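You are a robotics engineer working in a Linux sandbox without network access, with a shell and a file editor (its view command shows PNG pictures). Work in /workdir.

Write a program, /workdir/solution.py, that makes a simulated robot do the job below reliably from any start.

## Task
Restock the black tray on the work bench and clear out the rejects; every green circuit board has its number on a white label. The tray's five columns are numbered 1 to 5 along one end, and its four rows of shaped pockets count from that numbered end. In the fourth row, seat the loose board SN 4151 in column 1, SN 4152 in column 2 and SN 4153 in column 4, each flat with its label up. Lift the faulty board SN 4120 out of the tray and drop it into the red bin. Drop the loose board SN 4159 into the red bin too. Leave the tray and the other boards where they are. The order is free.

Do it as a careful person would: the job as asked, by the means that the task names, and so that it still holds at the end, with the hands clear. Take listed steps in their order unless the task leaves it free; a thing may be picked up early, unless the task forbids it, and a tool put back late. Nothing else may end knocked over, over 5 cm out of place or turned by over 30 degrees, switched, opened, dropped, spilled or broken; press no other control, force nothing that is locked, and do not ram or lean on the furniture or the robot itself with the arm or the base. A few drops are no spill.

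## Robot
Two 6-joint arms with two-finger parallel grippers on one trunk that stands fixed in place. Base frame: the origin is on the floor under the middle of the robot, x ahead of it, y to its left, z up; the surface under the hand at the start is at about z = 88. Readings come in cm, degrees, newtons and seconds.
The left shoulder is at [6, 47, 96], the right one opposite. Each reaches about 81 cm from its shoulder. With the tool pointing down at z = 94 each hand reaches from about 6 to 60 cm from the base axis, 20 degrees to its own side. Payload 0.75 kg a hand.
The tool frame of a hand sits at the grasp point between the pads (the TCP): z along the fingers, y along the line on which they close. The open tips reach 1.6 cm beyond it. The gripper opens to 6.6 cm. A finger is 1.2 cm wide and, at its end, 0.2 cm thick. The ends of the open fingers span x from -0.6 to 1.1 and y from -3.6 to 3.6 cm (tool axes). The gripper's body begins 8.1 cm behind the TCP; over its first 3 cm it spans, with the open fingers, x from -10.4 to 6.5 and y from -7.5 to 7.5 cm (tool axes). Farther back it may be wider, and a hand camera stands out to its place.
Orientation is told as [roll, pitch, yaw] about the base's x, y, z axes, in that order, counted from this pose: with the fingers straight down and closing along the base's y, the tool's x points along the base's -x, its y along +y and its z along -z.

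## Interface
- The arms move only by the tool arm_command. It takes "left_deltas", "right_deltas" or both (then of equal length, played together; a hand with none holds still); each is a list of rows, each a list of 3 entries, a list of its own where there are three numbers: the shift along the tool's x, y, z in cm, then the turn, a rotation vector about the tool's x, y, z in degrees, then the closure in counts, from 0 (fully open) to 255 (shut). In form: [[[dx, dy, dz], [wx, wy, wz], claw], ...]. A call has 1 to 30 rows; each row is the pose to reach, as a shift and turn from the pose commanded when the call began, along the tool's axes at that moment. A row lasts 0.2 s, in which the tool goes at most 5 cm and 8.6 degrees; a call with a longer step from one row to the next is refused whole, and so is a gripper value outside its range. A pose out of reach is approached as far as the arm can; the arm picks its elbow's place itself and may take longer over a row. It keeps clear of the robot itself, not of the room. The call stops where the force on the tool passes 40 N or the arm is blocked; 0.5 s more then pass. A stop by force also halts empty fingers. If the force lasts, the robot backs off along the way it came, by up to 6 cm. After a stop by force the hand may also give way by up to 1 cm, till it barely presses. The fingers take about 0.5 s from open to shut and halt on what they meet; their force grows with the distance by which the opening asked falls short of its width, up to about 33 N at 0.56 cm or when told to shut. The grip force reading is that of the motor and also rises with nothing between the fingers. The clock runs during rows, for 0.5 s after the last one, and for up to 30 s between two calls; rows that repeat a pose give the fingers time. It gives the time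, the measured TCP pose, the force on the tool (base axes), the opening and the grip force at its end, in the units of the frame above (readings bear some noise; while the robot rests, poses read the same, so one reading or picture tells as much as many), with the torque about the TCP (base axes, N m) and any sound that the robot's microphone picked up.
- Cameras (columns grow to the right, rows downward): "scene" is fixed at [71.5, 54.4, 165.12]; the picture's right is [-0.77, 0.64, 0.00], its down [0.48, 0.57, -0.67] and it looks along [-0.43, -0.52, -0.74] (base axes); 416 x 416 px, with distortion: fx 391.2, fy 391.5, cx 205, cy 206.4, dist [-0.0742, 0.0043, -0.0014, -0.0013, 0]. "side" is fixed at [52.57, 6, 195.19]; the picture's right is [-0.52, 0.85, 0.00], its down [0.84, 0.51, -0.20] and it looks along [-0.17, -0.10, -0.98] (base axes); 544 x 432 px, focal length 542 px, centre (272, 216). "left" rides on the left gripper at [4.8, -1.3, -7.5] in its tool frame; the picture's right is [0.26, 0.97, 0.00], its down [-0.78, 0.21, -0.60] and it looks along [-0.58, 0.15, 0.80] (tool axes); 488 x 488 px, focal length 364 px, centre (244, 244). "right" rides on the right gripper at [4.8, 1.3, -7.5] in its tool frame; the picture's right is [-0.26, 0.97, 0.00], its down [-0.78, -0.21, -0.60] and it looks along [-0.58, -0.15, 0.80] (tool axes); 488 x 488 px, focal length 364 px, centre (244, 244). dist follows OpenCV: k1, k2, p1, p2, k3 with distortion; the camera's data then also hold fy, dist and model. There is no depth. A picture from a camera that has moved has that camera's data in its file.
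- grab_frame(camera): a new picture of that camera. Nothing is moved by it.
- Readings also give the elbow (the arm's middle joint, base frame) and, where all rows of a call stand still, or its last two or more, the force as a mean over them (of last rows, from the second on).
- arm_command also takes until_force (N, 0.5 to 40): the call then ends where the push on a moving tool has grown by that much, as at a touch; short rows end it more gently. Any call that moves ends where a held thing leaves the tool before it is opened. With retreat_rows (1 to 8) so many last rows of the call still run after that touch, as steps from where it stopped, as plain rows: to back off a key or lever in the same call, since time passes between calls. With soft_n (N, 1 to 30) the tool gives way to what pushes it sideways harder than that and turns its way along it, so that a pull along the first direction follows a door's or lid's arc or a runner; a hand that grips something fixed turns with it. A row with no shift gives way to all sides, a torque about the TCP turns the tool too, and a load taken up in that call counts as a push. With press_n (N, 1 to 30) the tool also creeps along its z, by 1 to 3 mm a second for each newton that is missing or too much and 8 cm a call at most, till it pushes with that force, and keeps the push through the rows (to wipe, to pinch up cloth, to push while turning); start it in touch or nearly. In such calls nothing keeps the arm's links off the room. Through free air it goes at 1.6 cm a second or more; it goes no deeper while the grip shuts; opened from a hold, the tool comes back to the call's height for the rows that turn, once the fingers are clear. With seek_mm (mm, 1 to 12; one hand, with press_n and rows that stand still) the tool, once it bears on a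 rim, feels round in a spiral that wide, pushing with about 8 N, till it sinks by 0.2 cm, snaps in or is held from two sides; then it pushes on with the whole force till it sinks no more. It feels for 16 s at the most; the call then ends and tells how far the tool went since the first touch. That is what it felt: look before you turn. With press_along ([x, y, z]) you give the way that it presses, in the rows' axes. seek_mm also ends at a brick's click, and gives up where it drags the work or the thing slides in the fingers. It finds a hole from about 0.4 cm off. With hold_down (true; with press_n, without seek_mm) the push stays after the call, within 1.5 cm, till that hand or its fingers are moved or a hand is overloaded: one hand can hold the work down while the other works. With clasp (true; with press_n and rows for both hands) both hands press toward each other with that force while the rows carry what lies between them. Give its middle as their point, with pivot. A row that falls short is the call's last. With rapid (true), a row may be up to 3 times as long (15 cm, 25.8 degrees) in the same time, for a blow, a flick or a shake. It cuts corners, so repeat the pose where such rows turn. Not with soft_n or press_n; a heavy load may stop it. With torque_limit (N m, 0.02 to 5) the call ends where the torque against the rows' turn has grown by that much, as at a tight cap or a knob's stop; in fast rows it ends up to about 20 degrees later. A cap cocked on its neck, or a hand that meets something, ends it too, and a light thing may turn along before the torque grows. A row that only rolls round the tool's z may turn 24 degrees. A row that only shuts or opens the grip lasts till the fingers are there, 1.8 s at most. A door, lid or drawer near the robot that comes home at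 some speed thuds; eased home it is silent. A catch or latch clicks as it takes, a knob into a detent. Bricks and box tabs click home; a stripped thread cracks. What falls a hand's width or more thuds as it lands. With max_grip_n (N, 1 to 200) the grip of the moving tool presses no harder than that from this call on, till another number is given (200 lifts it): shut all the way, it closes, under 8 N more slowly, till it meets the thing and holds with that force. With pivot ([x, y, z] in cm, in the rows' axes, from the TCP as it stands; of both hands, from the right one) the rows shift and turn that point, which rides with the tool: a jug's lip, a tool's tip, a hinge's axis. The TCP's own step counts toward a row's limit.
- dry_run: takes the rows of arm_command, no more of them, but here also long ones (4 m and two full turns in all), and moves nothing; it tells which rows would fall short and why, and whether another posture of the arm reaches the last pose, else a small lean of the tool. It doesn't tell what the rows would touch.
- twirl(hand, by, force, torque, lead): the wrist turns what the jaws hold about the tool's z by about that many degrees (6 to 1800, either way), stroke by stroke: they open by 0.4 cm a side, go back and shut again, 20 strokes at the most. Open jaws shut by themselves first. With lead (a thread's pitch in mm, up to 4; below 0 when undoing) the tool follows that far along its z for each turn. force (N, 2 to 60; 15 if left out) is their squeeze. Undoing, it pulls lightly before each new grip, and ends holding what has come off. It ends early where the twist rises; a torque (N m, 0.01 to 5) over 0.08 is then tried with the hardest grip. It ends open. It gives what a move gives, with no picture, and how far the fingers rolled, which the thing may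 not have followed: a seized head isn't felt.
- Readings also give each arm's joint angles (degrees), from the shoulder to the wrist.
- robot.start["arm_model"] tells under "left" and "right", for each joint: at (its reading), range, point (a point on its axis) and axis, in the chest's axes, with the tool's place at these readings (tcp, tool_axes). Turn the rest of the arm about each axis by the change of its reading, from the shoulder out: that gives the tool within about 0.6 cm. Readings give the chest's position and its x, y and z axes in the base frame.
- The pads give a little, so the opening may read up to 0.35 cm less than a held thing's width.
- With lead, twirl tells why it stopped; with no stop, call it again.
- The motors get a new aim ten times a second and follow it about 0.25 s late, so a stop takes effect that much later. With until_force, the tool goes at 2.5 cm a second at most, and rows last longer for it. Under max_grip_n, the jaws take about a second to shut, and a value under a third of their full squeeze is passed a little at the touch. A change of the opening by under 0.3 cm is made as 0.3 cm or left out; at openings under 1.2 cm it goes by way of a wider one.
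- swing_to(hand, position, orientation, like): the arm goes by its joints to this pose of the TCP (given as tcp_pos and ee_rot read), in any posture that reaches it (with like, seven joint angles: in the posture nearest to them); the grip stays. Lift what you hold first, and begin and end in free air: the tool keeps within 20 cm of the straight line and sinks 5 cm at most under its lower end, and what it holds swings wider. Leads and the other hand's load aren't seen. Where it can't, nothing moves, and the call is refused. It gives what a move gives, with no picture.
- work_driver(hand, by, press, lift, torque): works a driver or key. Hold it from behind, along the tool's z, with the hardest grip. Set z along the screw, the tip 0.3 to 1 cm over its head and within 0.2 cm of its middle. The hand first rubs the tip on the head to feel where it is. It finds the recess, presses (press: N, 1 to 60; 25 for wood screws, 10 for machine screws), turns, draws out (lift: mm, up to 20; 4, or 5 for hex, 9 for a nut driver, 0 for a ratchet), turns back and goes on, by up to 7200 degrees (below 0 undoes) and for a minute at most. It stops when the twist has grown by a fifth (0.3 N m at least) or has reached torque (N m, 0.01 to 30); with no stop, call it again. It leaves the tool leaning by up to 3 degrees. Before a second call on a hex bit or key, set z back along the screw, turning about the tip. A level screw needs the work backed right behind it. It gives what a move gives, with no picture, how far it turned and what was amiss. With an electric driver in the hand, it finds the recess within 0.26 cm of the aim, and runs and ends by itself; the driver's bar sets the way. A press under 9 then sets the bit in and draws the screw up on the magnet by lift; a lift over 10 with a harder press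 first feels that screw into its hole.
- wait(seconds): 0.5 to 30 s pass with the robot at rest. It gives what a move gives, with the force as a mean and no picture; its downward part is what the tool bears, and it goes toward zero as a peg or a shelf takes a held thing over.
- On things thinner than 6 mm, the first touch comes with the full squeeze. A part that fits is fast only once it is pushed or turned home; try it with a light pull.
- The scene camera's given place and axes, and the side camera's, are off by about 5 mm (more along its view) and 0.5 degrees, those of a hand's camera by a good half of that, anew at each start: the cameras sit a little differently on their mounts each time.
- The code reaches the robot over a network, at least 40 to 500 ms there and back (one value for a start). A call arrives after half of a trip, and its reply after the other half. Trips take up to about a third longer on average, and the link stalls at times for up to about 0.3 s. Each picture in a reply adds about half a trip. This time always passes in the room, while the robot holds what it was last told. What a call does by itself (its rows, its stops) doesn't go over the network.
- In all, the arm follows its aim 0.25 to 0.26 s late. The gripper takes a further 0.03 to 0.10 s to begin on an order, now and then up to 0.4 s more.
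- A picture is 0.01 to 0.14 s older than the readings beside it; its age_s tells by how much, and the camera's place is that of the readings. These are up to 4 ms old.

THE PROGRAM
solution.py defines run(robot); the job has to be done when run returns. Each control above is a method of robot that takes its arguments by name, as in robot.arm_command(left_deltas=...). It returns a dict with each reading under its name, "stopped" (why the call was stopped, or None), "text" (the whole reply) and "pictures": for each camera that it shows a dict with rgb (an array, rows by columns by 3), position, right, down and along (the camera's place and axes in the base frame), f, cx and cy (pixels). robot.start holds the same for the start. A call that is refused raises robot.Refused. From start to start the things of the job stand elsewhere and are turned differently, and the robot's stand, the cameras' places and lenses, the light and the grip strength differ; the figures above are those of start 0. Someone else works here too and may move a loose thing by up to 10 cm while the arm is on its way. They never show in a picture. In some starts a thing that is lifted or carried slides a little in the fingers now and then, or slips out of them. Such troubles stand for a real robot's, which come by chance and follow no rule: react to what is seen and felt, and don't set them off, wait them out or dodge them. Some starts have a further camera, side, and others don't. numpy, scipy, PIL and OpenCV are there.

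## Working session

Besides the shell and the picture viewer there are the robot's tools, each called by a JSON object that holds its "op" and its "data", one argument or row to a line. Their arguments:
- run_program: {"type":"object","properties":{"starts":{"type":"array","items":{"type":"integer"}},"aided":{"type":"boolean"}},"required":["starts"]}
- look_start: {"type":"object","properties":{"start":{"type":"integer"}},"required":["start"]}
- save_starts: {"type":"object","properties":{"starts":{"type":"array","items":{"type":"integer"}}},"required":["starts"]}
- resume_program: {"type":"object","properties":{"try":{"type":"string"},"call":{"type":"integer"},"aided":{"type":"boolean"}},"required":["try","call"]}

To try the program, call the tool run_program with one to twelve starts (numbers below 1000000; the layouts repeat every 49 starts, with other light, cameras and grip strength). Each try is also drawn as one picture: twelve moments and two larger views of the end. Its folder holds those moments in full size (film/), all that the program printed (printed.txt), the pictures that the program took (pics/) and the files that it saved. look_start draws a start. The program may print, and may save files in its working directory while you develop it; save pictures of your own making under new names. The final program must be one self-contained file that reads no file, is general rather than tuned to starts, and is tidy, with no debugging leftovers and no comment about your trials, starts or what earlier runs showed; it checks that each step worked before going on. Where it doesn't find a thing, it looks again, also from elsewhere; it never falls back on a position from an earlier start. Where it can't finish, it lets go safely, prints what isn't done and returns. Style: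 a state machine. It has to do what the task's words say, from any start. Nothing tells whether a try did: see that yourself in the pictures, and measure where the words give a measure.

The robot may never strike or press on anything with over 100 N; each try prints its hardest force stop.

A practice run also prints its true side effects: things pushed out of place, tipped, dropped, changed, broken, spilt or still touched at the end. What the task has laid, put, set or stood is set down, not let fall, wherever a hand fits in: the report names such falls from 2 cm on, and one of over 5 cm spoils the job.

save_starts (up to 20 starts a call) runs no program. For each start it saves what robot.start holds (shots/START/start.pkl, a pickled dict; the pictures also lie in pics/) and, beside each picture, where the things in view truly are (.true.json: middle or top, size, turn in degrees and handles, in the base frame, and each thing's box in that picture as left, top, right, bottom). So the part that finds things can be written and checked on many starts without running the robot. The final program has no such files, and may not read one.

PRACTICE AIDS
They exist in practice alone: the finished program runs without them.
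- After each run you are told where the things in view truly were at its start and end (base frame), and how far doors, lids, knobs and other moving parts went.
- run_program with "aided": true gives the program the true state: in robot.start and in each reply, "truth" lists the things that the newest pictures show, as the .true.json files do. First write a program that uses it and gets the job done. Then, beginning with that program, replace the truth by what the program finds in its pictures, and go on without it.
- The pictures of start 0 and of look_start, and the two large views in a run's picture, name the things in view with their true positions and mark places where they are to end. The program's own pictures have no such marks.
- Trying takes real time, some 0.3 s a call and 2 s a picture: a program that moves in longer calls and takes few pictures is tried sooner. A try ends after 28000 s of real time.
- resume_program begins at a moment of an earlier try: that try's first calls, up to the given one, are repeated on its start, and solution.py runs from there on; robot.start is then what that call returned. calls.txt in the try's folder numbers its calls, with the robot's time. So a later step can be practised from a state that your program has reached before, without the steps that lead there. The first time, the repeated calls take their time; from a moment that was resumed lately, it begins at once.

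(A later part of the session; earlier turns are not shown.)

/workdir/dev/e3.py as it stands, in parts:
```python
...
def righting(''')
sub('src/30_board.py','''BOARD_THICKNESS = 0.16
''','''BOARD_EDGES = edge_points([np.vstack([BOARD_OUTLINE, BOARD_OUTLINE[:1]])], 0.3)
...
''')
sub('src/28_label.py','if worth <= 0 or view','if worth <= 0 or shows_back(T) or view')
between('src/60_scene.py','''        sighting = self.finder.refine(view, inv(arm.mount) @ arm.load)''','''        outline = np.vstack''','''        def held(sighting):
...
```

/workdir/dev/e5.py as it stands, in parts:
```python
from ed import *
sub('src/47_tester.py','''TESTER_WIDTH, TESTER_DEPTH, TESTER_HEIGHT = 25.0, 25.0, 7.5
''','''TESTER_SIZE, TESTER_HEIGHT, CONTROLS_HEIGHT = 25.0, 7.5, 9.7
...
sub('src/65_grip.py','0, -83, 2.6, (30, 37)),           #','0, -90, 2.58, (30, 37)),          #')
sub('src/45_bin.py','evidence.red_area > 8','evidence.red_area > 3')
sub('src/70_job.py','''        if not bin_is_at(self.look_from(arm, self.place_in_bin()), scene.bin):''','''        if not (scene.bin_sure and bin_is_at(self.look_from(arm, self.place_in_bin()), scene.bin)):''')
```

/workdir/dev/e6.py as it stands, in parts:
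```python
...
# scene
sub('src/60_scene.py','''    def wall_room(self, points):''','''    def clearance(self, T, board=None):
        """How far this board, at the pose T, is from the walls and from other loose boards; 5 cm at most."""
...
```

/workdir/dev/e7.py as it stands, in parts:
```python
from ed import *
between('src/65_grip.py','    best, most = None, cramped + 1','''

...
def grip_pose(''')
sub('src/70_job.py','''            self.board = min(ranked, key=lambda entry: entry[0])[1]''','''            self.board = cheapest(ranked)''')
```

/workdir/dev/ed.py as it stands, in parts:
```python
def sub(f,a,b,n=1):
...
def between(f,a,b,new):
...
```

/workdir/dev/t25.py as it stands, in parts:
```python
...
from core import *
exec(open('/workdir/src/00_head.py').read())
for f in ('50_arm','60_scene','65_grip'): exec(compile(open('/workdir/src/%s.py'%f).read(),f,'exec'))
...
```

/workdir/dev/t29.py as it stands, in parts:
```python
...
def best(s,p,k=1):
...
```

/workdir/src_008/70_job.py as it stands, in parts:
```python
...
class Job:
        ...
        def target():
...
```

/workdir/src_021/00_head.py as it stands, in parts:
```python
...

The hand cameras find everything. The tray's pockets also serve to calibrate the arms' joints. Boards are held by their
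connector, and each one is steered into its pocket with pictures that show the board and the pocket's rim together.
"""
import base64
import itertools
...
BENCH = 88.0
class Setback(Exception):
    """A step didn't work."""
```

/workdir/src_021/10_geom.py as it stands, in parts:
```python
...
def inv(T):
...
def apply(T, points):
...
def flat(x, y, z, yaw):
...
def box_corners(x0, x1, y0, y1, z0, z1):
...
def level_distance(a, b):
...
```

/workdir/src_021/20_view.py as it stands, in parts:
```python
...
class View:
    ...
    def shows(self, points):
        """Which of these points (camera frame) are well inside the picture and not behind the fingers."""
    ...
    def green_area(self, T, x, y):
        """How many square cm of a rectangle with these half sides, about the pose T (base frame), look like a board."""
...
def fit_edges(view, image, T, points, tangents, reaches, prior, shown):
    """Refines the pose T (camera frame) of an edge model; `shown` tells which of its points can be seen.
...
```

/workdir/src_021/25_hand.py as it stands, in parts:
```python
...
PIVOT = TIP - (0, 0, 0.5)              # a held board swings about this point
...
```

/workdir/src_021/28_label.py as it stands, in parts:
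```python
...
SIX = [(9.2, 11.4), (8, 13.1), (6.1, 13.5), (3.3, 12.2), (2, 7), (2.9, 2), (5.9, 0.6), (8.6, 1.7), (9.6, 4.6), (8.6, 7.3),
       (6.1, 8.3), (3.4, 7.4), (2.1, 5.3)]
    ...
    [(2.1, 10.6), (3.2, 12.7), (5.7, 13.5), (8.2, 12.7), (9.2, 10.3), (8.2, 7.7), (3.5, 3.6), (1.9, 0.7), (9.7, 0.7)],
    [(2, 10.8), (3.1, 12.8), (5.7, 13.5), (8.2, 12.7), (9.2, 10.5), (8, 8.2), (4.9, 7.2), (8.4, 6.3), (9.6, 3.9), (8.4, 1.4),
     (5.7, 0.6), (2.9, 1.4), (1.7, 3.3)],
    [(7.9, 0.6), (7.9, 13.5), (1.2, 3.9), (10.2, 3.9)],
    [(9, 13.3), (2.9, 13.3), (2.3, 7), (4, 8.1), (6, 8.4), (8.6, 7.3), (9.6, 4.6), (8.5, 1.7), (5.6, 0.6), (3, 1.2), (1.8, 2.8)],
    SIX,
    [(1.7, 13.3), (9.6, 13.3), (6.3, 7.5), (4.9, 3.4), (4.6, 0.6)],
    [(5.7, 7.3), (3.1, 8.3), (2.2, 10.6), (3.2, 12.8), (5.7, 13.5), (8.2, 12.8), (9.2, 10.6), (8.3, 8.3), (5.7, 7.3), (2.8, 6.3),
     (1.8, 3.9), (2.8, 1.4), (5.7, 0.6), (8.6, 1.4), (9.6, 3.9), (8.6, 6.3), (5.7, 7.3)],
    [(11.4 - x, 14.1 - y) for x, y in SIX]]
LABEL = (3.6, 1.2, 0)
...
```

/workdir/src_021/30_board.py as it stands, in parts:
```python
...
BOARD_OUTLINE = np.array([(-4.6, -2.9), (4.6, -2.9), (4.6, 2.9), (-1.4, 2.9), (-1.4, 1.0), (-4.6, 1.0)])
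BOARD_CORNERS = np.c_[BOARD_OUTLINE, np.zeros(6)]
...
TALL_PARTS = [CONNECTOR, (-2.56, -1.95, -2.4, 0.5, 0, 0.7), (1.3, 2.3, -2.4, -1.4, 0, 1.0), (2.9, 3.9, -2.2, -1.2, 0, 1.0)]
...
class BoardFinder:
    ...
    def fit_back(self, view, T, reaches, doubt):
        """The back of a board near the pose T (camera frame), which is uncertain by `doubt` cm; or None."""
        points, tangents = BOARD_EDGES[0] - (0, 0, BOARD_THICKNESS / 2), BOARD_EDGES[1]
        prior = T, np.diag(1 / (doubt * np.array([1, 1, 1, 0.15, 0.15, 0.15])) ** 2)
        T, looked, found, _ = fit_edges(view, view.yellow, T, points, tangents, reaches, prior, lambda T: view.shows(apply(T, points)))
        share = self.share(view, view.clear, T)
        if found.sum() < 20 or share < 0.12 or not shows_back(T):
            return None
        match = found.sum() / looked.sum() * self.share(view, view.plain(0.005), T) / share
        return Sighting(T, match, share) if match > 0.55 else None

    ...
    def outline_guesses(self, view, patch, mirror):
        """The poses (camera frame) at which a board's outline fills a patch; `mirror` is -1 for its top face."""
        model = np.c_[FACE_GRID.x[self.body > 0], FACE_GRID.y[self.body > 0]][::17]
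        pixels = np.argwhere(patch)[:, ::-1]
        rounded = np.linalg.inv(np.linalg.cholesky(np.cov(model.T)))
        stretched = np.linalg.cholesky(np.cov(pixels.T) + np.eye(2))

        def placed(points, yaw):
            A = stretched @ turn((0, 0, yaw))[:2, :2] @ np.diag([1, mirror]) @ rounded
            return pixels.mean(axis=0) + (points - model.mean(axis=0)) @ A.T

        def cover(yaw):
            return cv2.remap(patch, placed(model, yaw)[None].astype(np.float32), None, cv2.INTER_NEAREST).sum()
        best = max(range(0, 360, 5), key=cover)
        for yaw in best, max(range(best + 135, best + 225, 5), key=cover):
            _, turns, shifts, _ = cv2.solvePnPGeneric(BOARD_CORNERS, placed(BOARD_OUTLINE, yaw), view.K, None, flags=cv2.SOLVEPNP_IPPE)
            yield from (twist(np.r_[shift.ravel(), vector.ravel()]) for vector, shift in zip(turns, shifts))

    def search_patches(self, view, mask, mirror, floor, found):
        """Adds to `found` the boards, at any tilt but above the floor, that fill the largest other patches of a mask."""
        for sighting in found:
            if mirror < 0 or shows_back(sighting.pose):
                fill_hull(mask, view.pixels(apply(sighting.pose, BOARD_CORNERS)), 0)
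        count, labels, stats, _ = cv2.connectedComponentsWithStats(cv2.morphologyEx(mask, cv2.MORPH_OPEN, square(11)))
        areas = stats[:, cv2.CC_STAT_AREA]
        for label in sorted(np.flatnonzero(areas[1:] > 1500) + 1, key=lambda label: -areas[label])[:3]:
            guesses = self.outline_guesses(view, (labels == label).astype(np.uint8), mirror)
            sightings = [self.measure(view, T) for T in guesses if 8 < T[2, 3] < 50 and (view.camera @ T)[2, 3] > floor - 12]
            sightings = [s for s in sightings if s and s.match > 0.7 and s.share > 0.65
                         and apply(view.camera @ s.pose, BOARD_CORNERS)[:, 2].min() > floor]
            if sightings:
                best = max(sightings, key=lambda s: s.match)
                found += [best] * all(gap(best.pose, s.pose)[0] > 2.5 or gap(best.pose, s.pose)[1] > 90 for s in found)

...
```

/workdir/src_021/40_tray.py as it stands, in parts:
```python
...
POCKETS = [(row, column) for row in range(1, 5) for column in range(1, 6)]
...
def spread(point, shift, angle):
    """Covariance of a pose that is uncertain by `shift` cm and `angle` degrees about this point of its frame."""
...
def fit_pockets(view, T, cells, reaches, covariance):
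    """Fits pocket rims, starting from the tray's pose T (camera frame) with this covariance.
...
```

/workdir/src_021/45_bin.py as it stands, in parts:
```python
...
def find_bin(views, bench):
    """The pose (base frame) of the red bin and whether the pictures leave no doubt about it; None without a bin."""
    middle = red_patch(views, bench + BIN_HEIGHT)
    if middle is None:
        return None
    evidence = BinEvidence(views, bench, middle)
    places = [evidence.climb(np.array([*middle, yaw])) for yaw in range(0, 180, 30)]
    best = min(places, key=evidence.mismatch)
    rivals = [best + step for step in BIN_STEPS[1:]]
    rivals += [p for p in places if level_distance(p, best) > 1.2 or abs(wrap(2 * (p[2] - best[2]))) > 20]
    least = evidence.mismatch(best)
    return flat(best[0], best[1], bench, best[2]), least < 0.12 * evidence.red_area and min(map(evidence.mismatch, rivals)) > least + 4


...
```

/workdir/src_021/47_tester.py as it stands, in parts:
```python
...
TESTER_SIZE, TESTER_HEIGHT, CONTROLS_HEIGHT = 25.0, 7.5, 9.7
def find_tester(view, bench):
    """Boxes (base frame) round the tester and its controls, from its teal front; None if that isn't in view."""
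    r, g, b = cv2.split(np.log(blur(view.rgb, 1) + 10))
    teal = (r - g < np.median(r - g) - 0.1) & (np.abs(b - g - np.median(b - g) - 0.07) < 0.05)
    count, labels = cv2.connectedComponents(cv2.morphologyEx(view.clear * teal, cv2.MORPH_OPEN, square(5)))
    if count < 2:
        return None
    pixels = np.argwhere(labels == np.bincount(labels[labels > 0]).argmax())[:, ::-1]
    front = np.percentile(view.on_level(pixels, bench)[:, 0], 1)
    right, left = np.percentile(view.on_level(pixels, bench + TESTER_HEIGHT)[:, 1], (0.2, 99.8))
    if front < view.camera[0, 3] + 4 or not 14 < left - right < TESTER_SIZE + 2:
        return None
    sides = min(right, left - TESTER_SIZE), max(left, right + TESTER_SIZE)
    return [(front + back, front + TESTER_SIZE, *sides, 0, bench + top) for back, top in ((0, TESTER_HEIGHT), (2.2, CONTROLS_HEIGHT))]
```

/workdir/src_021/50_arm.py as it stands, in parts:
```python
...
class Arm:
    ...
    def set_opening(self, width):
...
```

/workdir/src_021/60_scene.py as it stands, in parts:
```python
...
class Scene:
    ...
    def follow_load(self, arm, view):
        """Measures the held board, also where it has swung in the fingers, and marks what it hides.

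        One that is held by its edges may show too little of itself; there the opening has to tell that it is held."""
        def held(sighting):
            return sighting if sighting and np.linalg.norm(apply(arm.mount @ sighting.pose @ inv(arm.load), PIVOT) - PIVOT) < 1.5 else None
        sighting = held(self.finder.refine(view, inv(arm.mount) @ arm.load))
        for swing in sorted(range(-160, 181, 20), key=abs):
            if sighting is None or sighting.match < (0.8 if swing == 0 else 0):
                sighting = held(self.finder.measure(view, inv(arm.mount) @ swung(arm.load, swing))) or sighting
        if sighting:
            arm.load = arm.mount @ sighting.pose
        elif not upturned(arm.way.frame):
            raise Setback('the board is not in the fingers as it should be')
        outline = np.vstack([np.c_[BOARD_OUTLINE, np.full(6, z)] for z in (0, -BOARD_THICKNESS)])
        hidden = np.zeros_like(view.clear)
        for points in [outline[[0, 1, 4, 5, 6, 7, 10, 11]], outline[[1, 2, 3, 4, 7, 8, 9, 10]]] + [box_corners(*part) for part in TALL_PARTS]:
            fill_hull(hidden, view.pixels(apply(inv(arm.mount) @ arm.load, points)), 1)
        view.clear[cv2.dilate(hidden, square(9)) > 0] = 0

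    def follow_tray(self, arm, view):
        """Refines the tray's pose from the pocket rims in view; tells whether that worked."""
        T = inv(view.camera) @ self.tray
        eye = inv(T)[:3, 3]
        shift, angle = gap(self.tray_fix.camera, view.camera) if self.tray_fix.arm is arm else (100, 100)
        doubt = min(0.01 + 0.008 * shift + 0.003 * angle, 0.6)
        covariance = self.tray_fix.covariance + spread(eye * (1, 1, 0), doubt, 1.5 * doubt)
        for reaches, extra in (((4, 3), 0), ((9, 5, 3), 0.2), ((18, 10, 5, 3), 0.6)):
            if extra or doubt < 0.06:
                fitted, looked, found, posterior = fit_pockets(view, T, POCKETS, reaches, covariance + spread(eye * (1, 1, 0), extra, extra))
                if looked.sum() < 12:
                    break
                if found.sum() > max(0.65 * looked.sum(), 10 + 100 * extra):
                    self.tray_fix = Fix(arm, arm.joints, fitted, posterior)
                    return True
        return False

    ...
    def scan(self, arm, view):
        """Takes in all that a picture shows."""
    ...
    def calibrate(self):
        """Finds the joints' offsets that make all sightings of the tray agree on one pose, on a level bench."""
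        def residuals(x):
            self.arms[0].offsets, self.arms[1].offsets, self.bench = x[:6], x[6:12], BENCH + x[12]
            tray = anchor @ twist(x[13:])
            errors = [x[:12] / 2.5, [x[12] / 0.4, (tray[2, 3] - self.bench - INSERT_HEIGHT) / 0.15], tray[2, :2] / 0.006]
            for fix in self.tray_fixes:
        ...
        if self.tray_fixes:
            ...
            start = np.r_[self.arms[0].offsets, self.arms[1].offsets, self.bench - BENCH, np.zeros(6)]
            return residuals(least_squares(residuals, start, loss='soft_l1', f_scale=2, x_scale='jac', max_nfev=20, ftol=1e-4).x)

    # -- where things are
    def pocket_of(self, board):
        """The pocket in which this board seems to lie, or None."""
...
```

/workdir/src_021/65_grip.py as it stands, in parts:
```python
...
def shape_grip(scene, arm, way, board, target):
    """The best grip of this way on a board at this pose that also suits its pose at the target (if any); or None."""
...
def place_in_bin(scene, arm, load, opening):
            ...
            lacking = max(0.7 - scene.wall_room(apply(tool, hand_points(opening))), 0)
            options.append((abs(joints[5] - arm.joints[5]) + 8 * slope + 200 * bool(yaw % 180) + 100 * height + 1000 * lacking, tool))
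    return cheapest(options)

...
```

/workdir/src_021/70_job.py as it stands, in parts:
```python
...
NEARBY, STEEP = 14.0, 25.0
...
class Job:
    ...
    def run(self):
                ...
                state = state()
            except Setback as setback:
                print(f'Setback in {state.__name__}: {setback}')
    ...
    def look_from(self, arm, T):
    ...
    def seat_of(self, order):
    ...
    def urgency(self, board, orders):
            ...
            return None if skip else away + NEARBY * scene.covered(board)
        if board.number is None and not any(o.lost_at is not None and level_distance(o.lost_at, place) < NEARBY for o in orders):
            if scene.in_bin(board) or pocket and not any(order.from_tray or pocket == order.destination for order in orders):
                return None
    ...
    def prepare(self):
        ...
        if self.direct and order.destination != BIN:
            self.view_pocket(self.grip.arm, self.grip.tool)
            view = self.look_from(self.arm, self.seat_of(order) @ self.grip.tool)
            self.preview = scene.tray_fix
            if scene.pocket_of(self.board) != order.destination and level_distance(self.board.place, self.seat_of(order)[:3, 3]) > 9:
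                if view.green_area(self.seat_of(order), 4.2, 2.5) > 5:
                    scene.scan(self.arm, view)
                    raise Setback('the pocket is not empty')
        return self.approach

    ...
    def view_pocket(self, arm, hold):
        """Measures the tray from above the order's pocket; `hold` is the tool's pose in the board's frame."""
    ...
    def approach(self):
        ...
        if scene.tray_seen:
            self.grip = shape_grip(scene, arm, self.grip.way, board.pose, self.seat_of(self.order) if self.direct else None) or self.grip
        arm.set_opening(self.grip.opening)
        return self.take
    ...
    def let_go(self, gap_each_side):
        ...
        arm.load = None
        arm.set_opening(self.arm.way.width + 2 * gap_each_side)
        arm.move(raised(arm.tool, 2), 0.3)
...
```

```bash
cd /workdir && grep -l Traceback runs/*/printed.txt runs/*/log.txt 2>/dev/null; cat > dev/e8.py <<'E'
from ed import *
sub('src/00_head.py','''The hand cameras find everything. The tray's pockets also serve to calibrate the arms' joints. Boards are held by their
connector, and each one is steered into its pocket with pictures that show the board and the pocket's rim together.
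''','''The hand cameras find everything. The tray's pockets also serve to calibrate the arms' joints. Boards are held by their
connector, and each one is steered into its pocket with pictures that show the board and the pocket's rim together.
A board that slips is looked for and taken anew; it is drawn clear of walls or turned label up first if it needs that.
''')
between('src/28_label.py',"    [(2, 10.8), (3.1, 12.8)","    [(7.9, 0.6)","""    [(2, 10.8), (3.1, 12.8), (5.7, 13.5), (8.2, 12.7), (9.2, 10.5), (8, 8.2), (4.9, 7.2), (8.4, 6.3), (9.6, 3.9),
     (8.4, 1.4), (5.7, 0.6), (2.9, 1.4), (1.7, 3.3)],
""")
between('src/28_label.py',"    [(9, 13.3), (2.9, 13.3)","    SIX,","""    [(9, 13.3), (2.9, 13.3), (2.3, 7), (4, 8.1), (6, 8.4), (8.6, 7.3), (9.6, 4.6), (8.5, 1.7), (5.6, 0.6), (3, 1.2),
     (1.8, 2.8)],
""")
between('src/28_label.py',"    [(5.7, 7.3), (3.1, 8.3)","    [(11.4 - x","""    [(5.7, 7.3), (3.1, 8.3), (2.2, 10.6), (3.2, 12.8), (5.7, 13.5), (8.2, 12.8), (9.2, 10.6), (8.3, 8.3), (5.7, 7.3),
     (2.8, 6.3), (1.8, 3.9), (2.8, 1.4), (5.7, 0.6), (8.6, 1.4), (9.6, 3.9), (8.6, 6.3), (5.7, 7.3)],
""")
sub('src/30_board.py',"""        T, looked, found, _ = fit_edges(view, view.yellow, T, points, tangents, reaches, prior, lambda T: view.shows(apply(T, points)))
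""","""        T, looked, found, _ = fit_edges(view, view.yellow, T, points, tangents, reaches, prior,
                                        lambda T: view.shows(apply(T, points)))
""")
sub('src/30_board.py',"""            _, turns, shifts, _ = cv2.solvePnPGeneric(BOARD_CORNERS, placed(BOARD_OUTLINE, yaw), view.K, None, flags=cv2.SOLVEPNP_IPPE)
""","""            corners = placed(BOARD_OUTLINE, yaw)
            _, turns, shifts, _ = cv2.solvePnPGeneric(BOARD_CORNERS, corners, view.K, None, flags=cv2.SOLVEPNP_IPPE)
""")
sub('src/30_board.py',"count, labels, stats, _ = cv2.conn","_, labels, stats, _ = cv2.conn")
sub('src/45_bin.py',"""    return flat(best[0], best[1], bench, best[2]), least < 0.12 * evidence.red_area and min(map(evidence.mismatch, rivals)) > least + 4
""","""    sure = least < 0.12 * evidence.red_area and min(map(evidence.mismatch, rivals)) > least + 4
    return flat(best[0], best[1], bench, best[2]), sure
""")
sub('src/47_tester.py',"""    return [(front + back, front + TESTER_SIZE, *sides, 0, bench + top) for back, top in ((0, TESTER_HEIGHT), (2.2, CONTROLS_HEIGHT))]
""","""    return [(front + back, front + TESTER_SIZE, *sides, 0, bench + top)
            for back, top in ((0, TESTER_HEIGHT), (2.2, CONTROLS_HEIGHT))]
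""")
sub('src/60_scene.py',"""            return sighting if sighting and np.linalg.norm(apply(arm.mount @ sighting.pose @ inv(arm.load), PIVOT) - PIVOT) < 1.5 else None
""","""            slid = sighting and np.linalg.norm(apply(arm.mount @ sighting.pose @ inv(arm.load), PIVOT) - PIVOT)
            return sighting if sighting and slid < 1.5 else None
""")
sub('src/60_scene.py',"""        for points in [outline[[0, 1, 4, 5, 6, 7, 10, 11]], outline[[1, 2, 3, 4, 7, 8, 9, 10]]] + [box_corners(*part) for part in TALL_PARTS]:
""","""        halves = [outline[[0, 1, 4, 5, 6, 7, 10, 11]], outline[[1, 2, 3, 4, 7, 8, 9, 10]]]
        for points in halves + [box_corners(*part) for part in TALL_PARTS]:
""")
sub('src/60_scene.py',"""                fitted, looked, found, posterior = fit_pockets(view, T, POCKETS, reaches, covariance + spread(eye * (1, 1, 0), extra, extra))
""","""                widened = covariance + spread(eye * (1, 1, 0), extra, extra)
                fitted, looked, found, posterior = fit_pockets(view, T, POCKETS, reaches, widened)
""")
sub('src/60_scene.py',"""            return residuals(least_squares(residuals, start, loss='soft_l1', f_scale=2, x_scale='jac', max_nfev=20, ftol=1e-4).x)
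""","""            adopt(least_squares(residuals, start, loss='soft_l1', f_scale=2, x_scale='jac', max_nfev=20, ftol=1e-4).x)
""")
sub('src/60_scene.py',"""        def residuals(x):
            self.arms[0].offsets, self.arms[1].offsets, self.bench = x[:6], x[6:12], BENCH + x[12]
""","""        def adopt(x):
            self.arms[0].offsets, self.arms[1].offsets, self.bench = x[:6], x[6:12], BENCH + x[12]

        def residuals(x):
            adopt(x)
""")
sub('src/65_grip.py',"""            options.append((abs(joints[5] - arm.joints[5]) + 8 * slope + 200 * bool(yaw % 180) + 100 * height + 1000 * lacking, tool))
""","""            cost = abs(joints[5] - arm.joints[5]) + 8 * slope + 200 * bool(yaw % 180) + 100 * height + 1000 * lacking
            options.append((cost, tool))
""")
sub('src/70_job.py',"""        if board.number is None and not any(o.lost_at is not None and level_distance(o.lost_at, place) < NEARBY for o in orders):
""","""        lost_here = any(order.lost_at is not None and level_distance(order.lost_at, place) < NEARBY for order in orders)
        if board.number is None and not lost_here:
""")
sub('src/70_job.py',"""            self.view_pocket(self.grip.arm, self.grip.tool)
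            view = self.look_from(self.arm, self.seat_of(order) @ self.grip.tool)
            self.preview = scene.tray_fix
            if scene.pocket_of(self.board) != order.destination and level_distance(self.board.place, self.seat_of(order)[:3, 3]) > 9:
                if view.green_area(self.seat_of(order), 4.2, 2.5) > 5:
                    scene.scan(self.arm, view)
                    raise Setback('the pocket is not empty')
""","""            self.view_pocket(self.grip.arm, self.grip.tool)
            view = self.look_from(self.arm, self.seat_of(order) @ self.grip.tool)
            self.preview, target = scene.tray_fix, self.seat_of(order)
            if level_distance(self.board.place, target[:3, 3]) > 9 and view.green_area(target, 4.2, 2.5) > 5:
                scene.scan(self.arm, view)
                raise Setback('the pocket is not empty')
""")
sub('src/70_job.py',"""            self.grip = shape_grip(scene, arm, self.grip.way, board.pose, self.seat_of(self.order) if self.direct else None) or self.grip
""","""            target = self.seat_of(self.order) if self.direct else None
            self.grip = shape_grip(scene, arm, self.grip.way, board.pose, target) or self.grip
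""")
sub('src/70_job.py',"except Setback as setback:","except (Setback, np.linalg.LinAlgError, cv2.error) as setback:")
sub('src/70_job.py',"arm.set_opening(self.arm.way.width + 2 * gap_each_side)","arm.set_opening(arm.way.width + 2 * gap_each_side)")
E
cd dev && python3 e8.py && cd .. && python3 build.py && awk '{ if (length($0) > 124) print FILENAME": "FNR": "length($0) }' src/*.py; python3 dev/unused.py; python3 build.py dev
```

```text
2096 lines
src/20_view.py: 50: 127
src/25_hand.py: 73: 127
src/30_board.py: 64: 125
src/30_board.py: 168: 125
src/30_board.py: 187: 127
src/50_arm.py: 84: 128
src/50_arm.py: 90: 128
src/60_scene.py: 112: 128
src/65_grip.py: 114: 128
src/65_grip.py: 149: 126
src/70_job.py: 207: 125
unused run
attrs never read []
2226 lines
```

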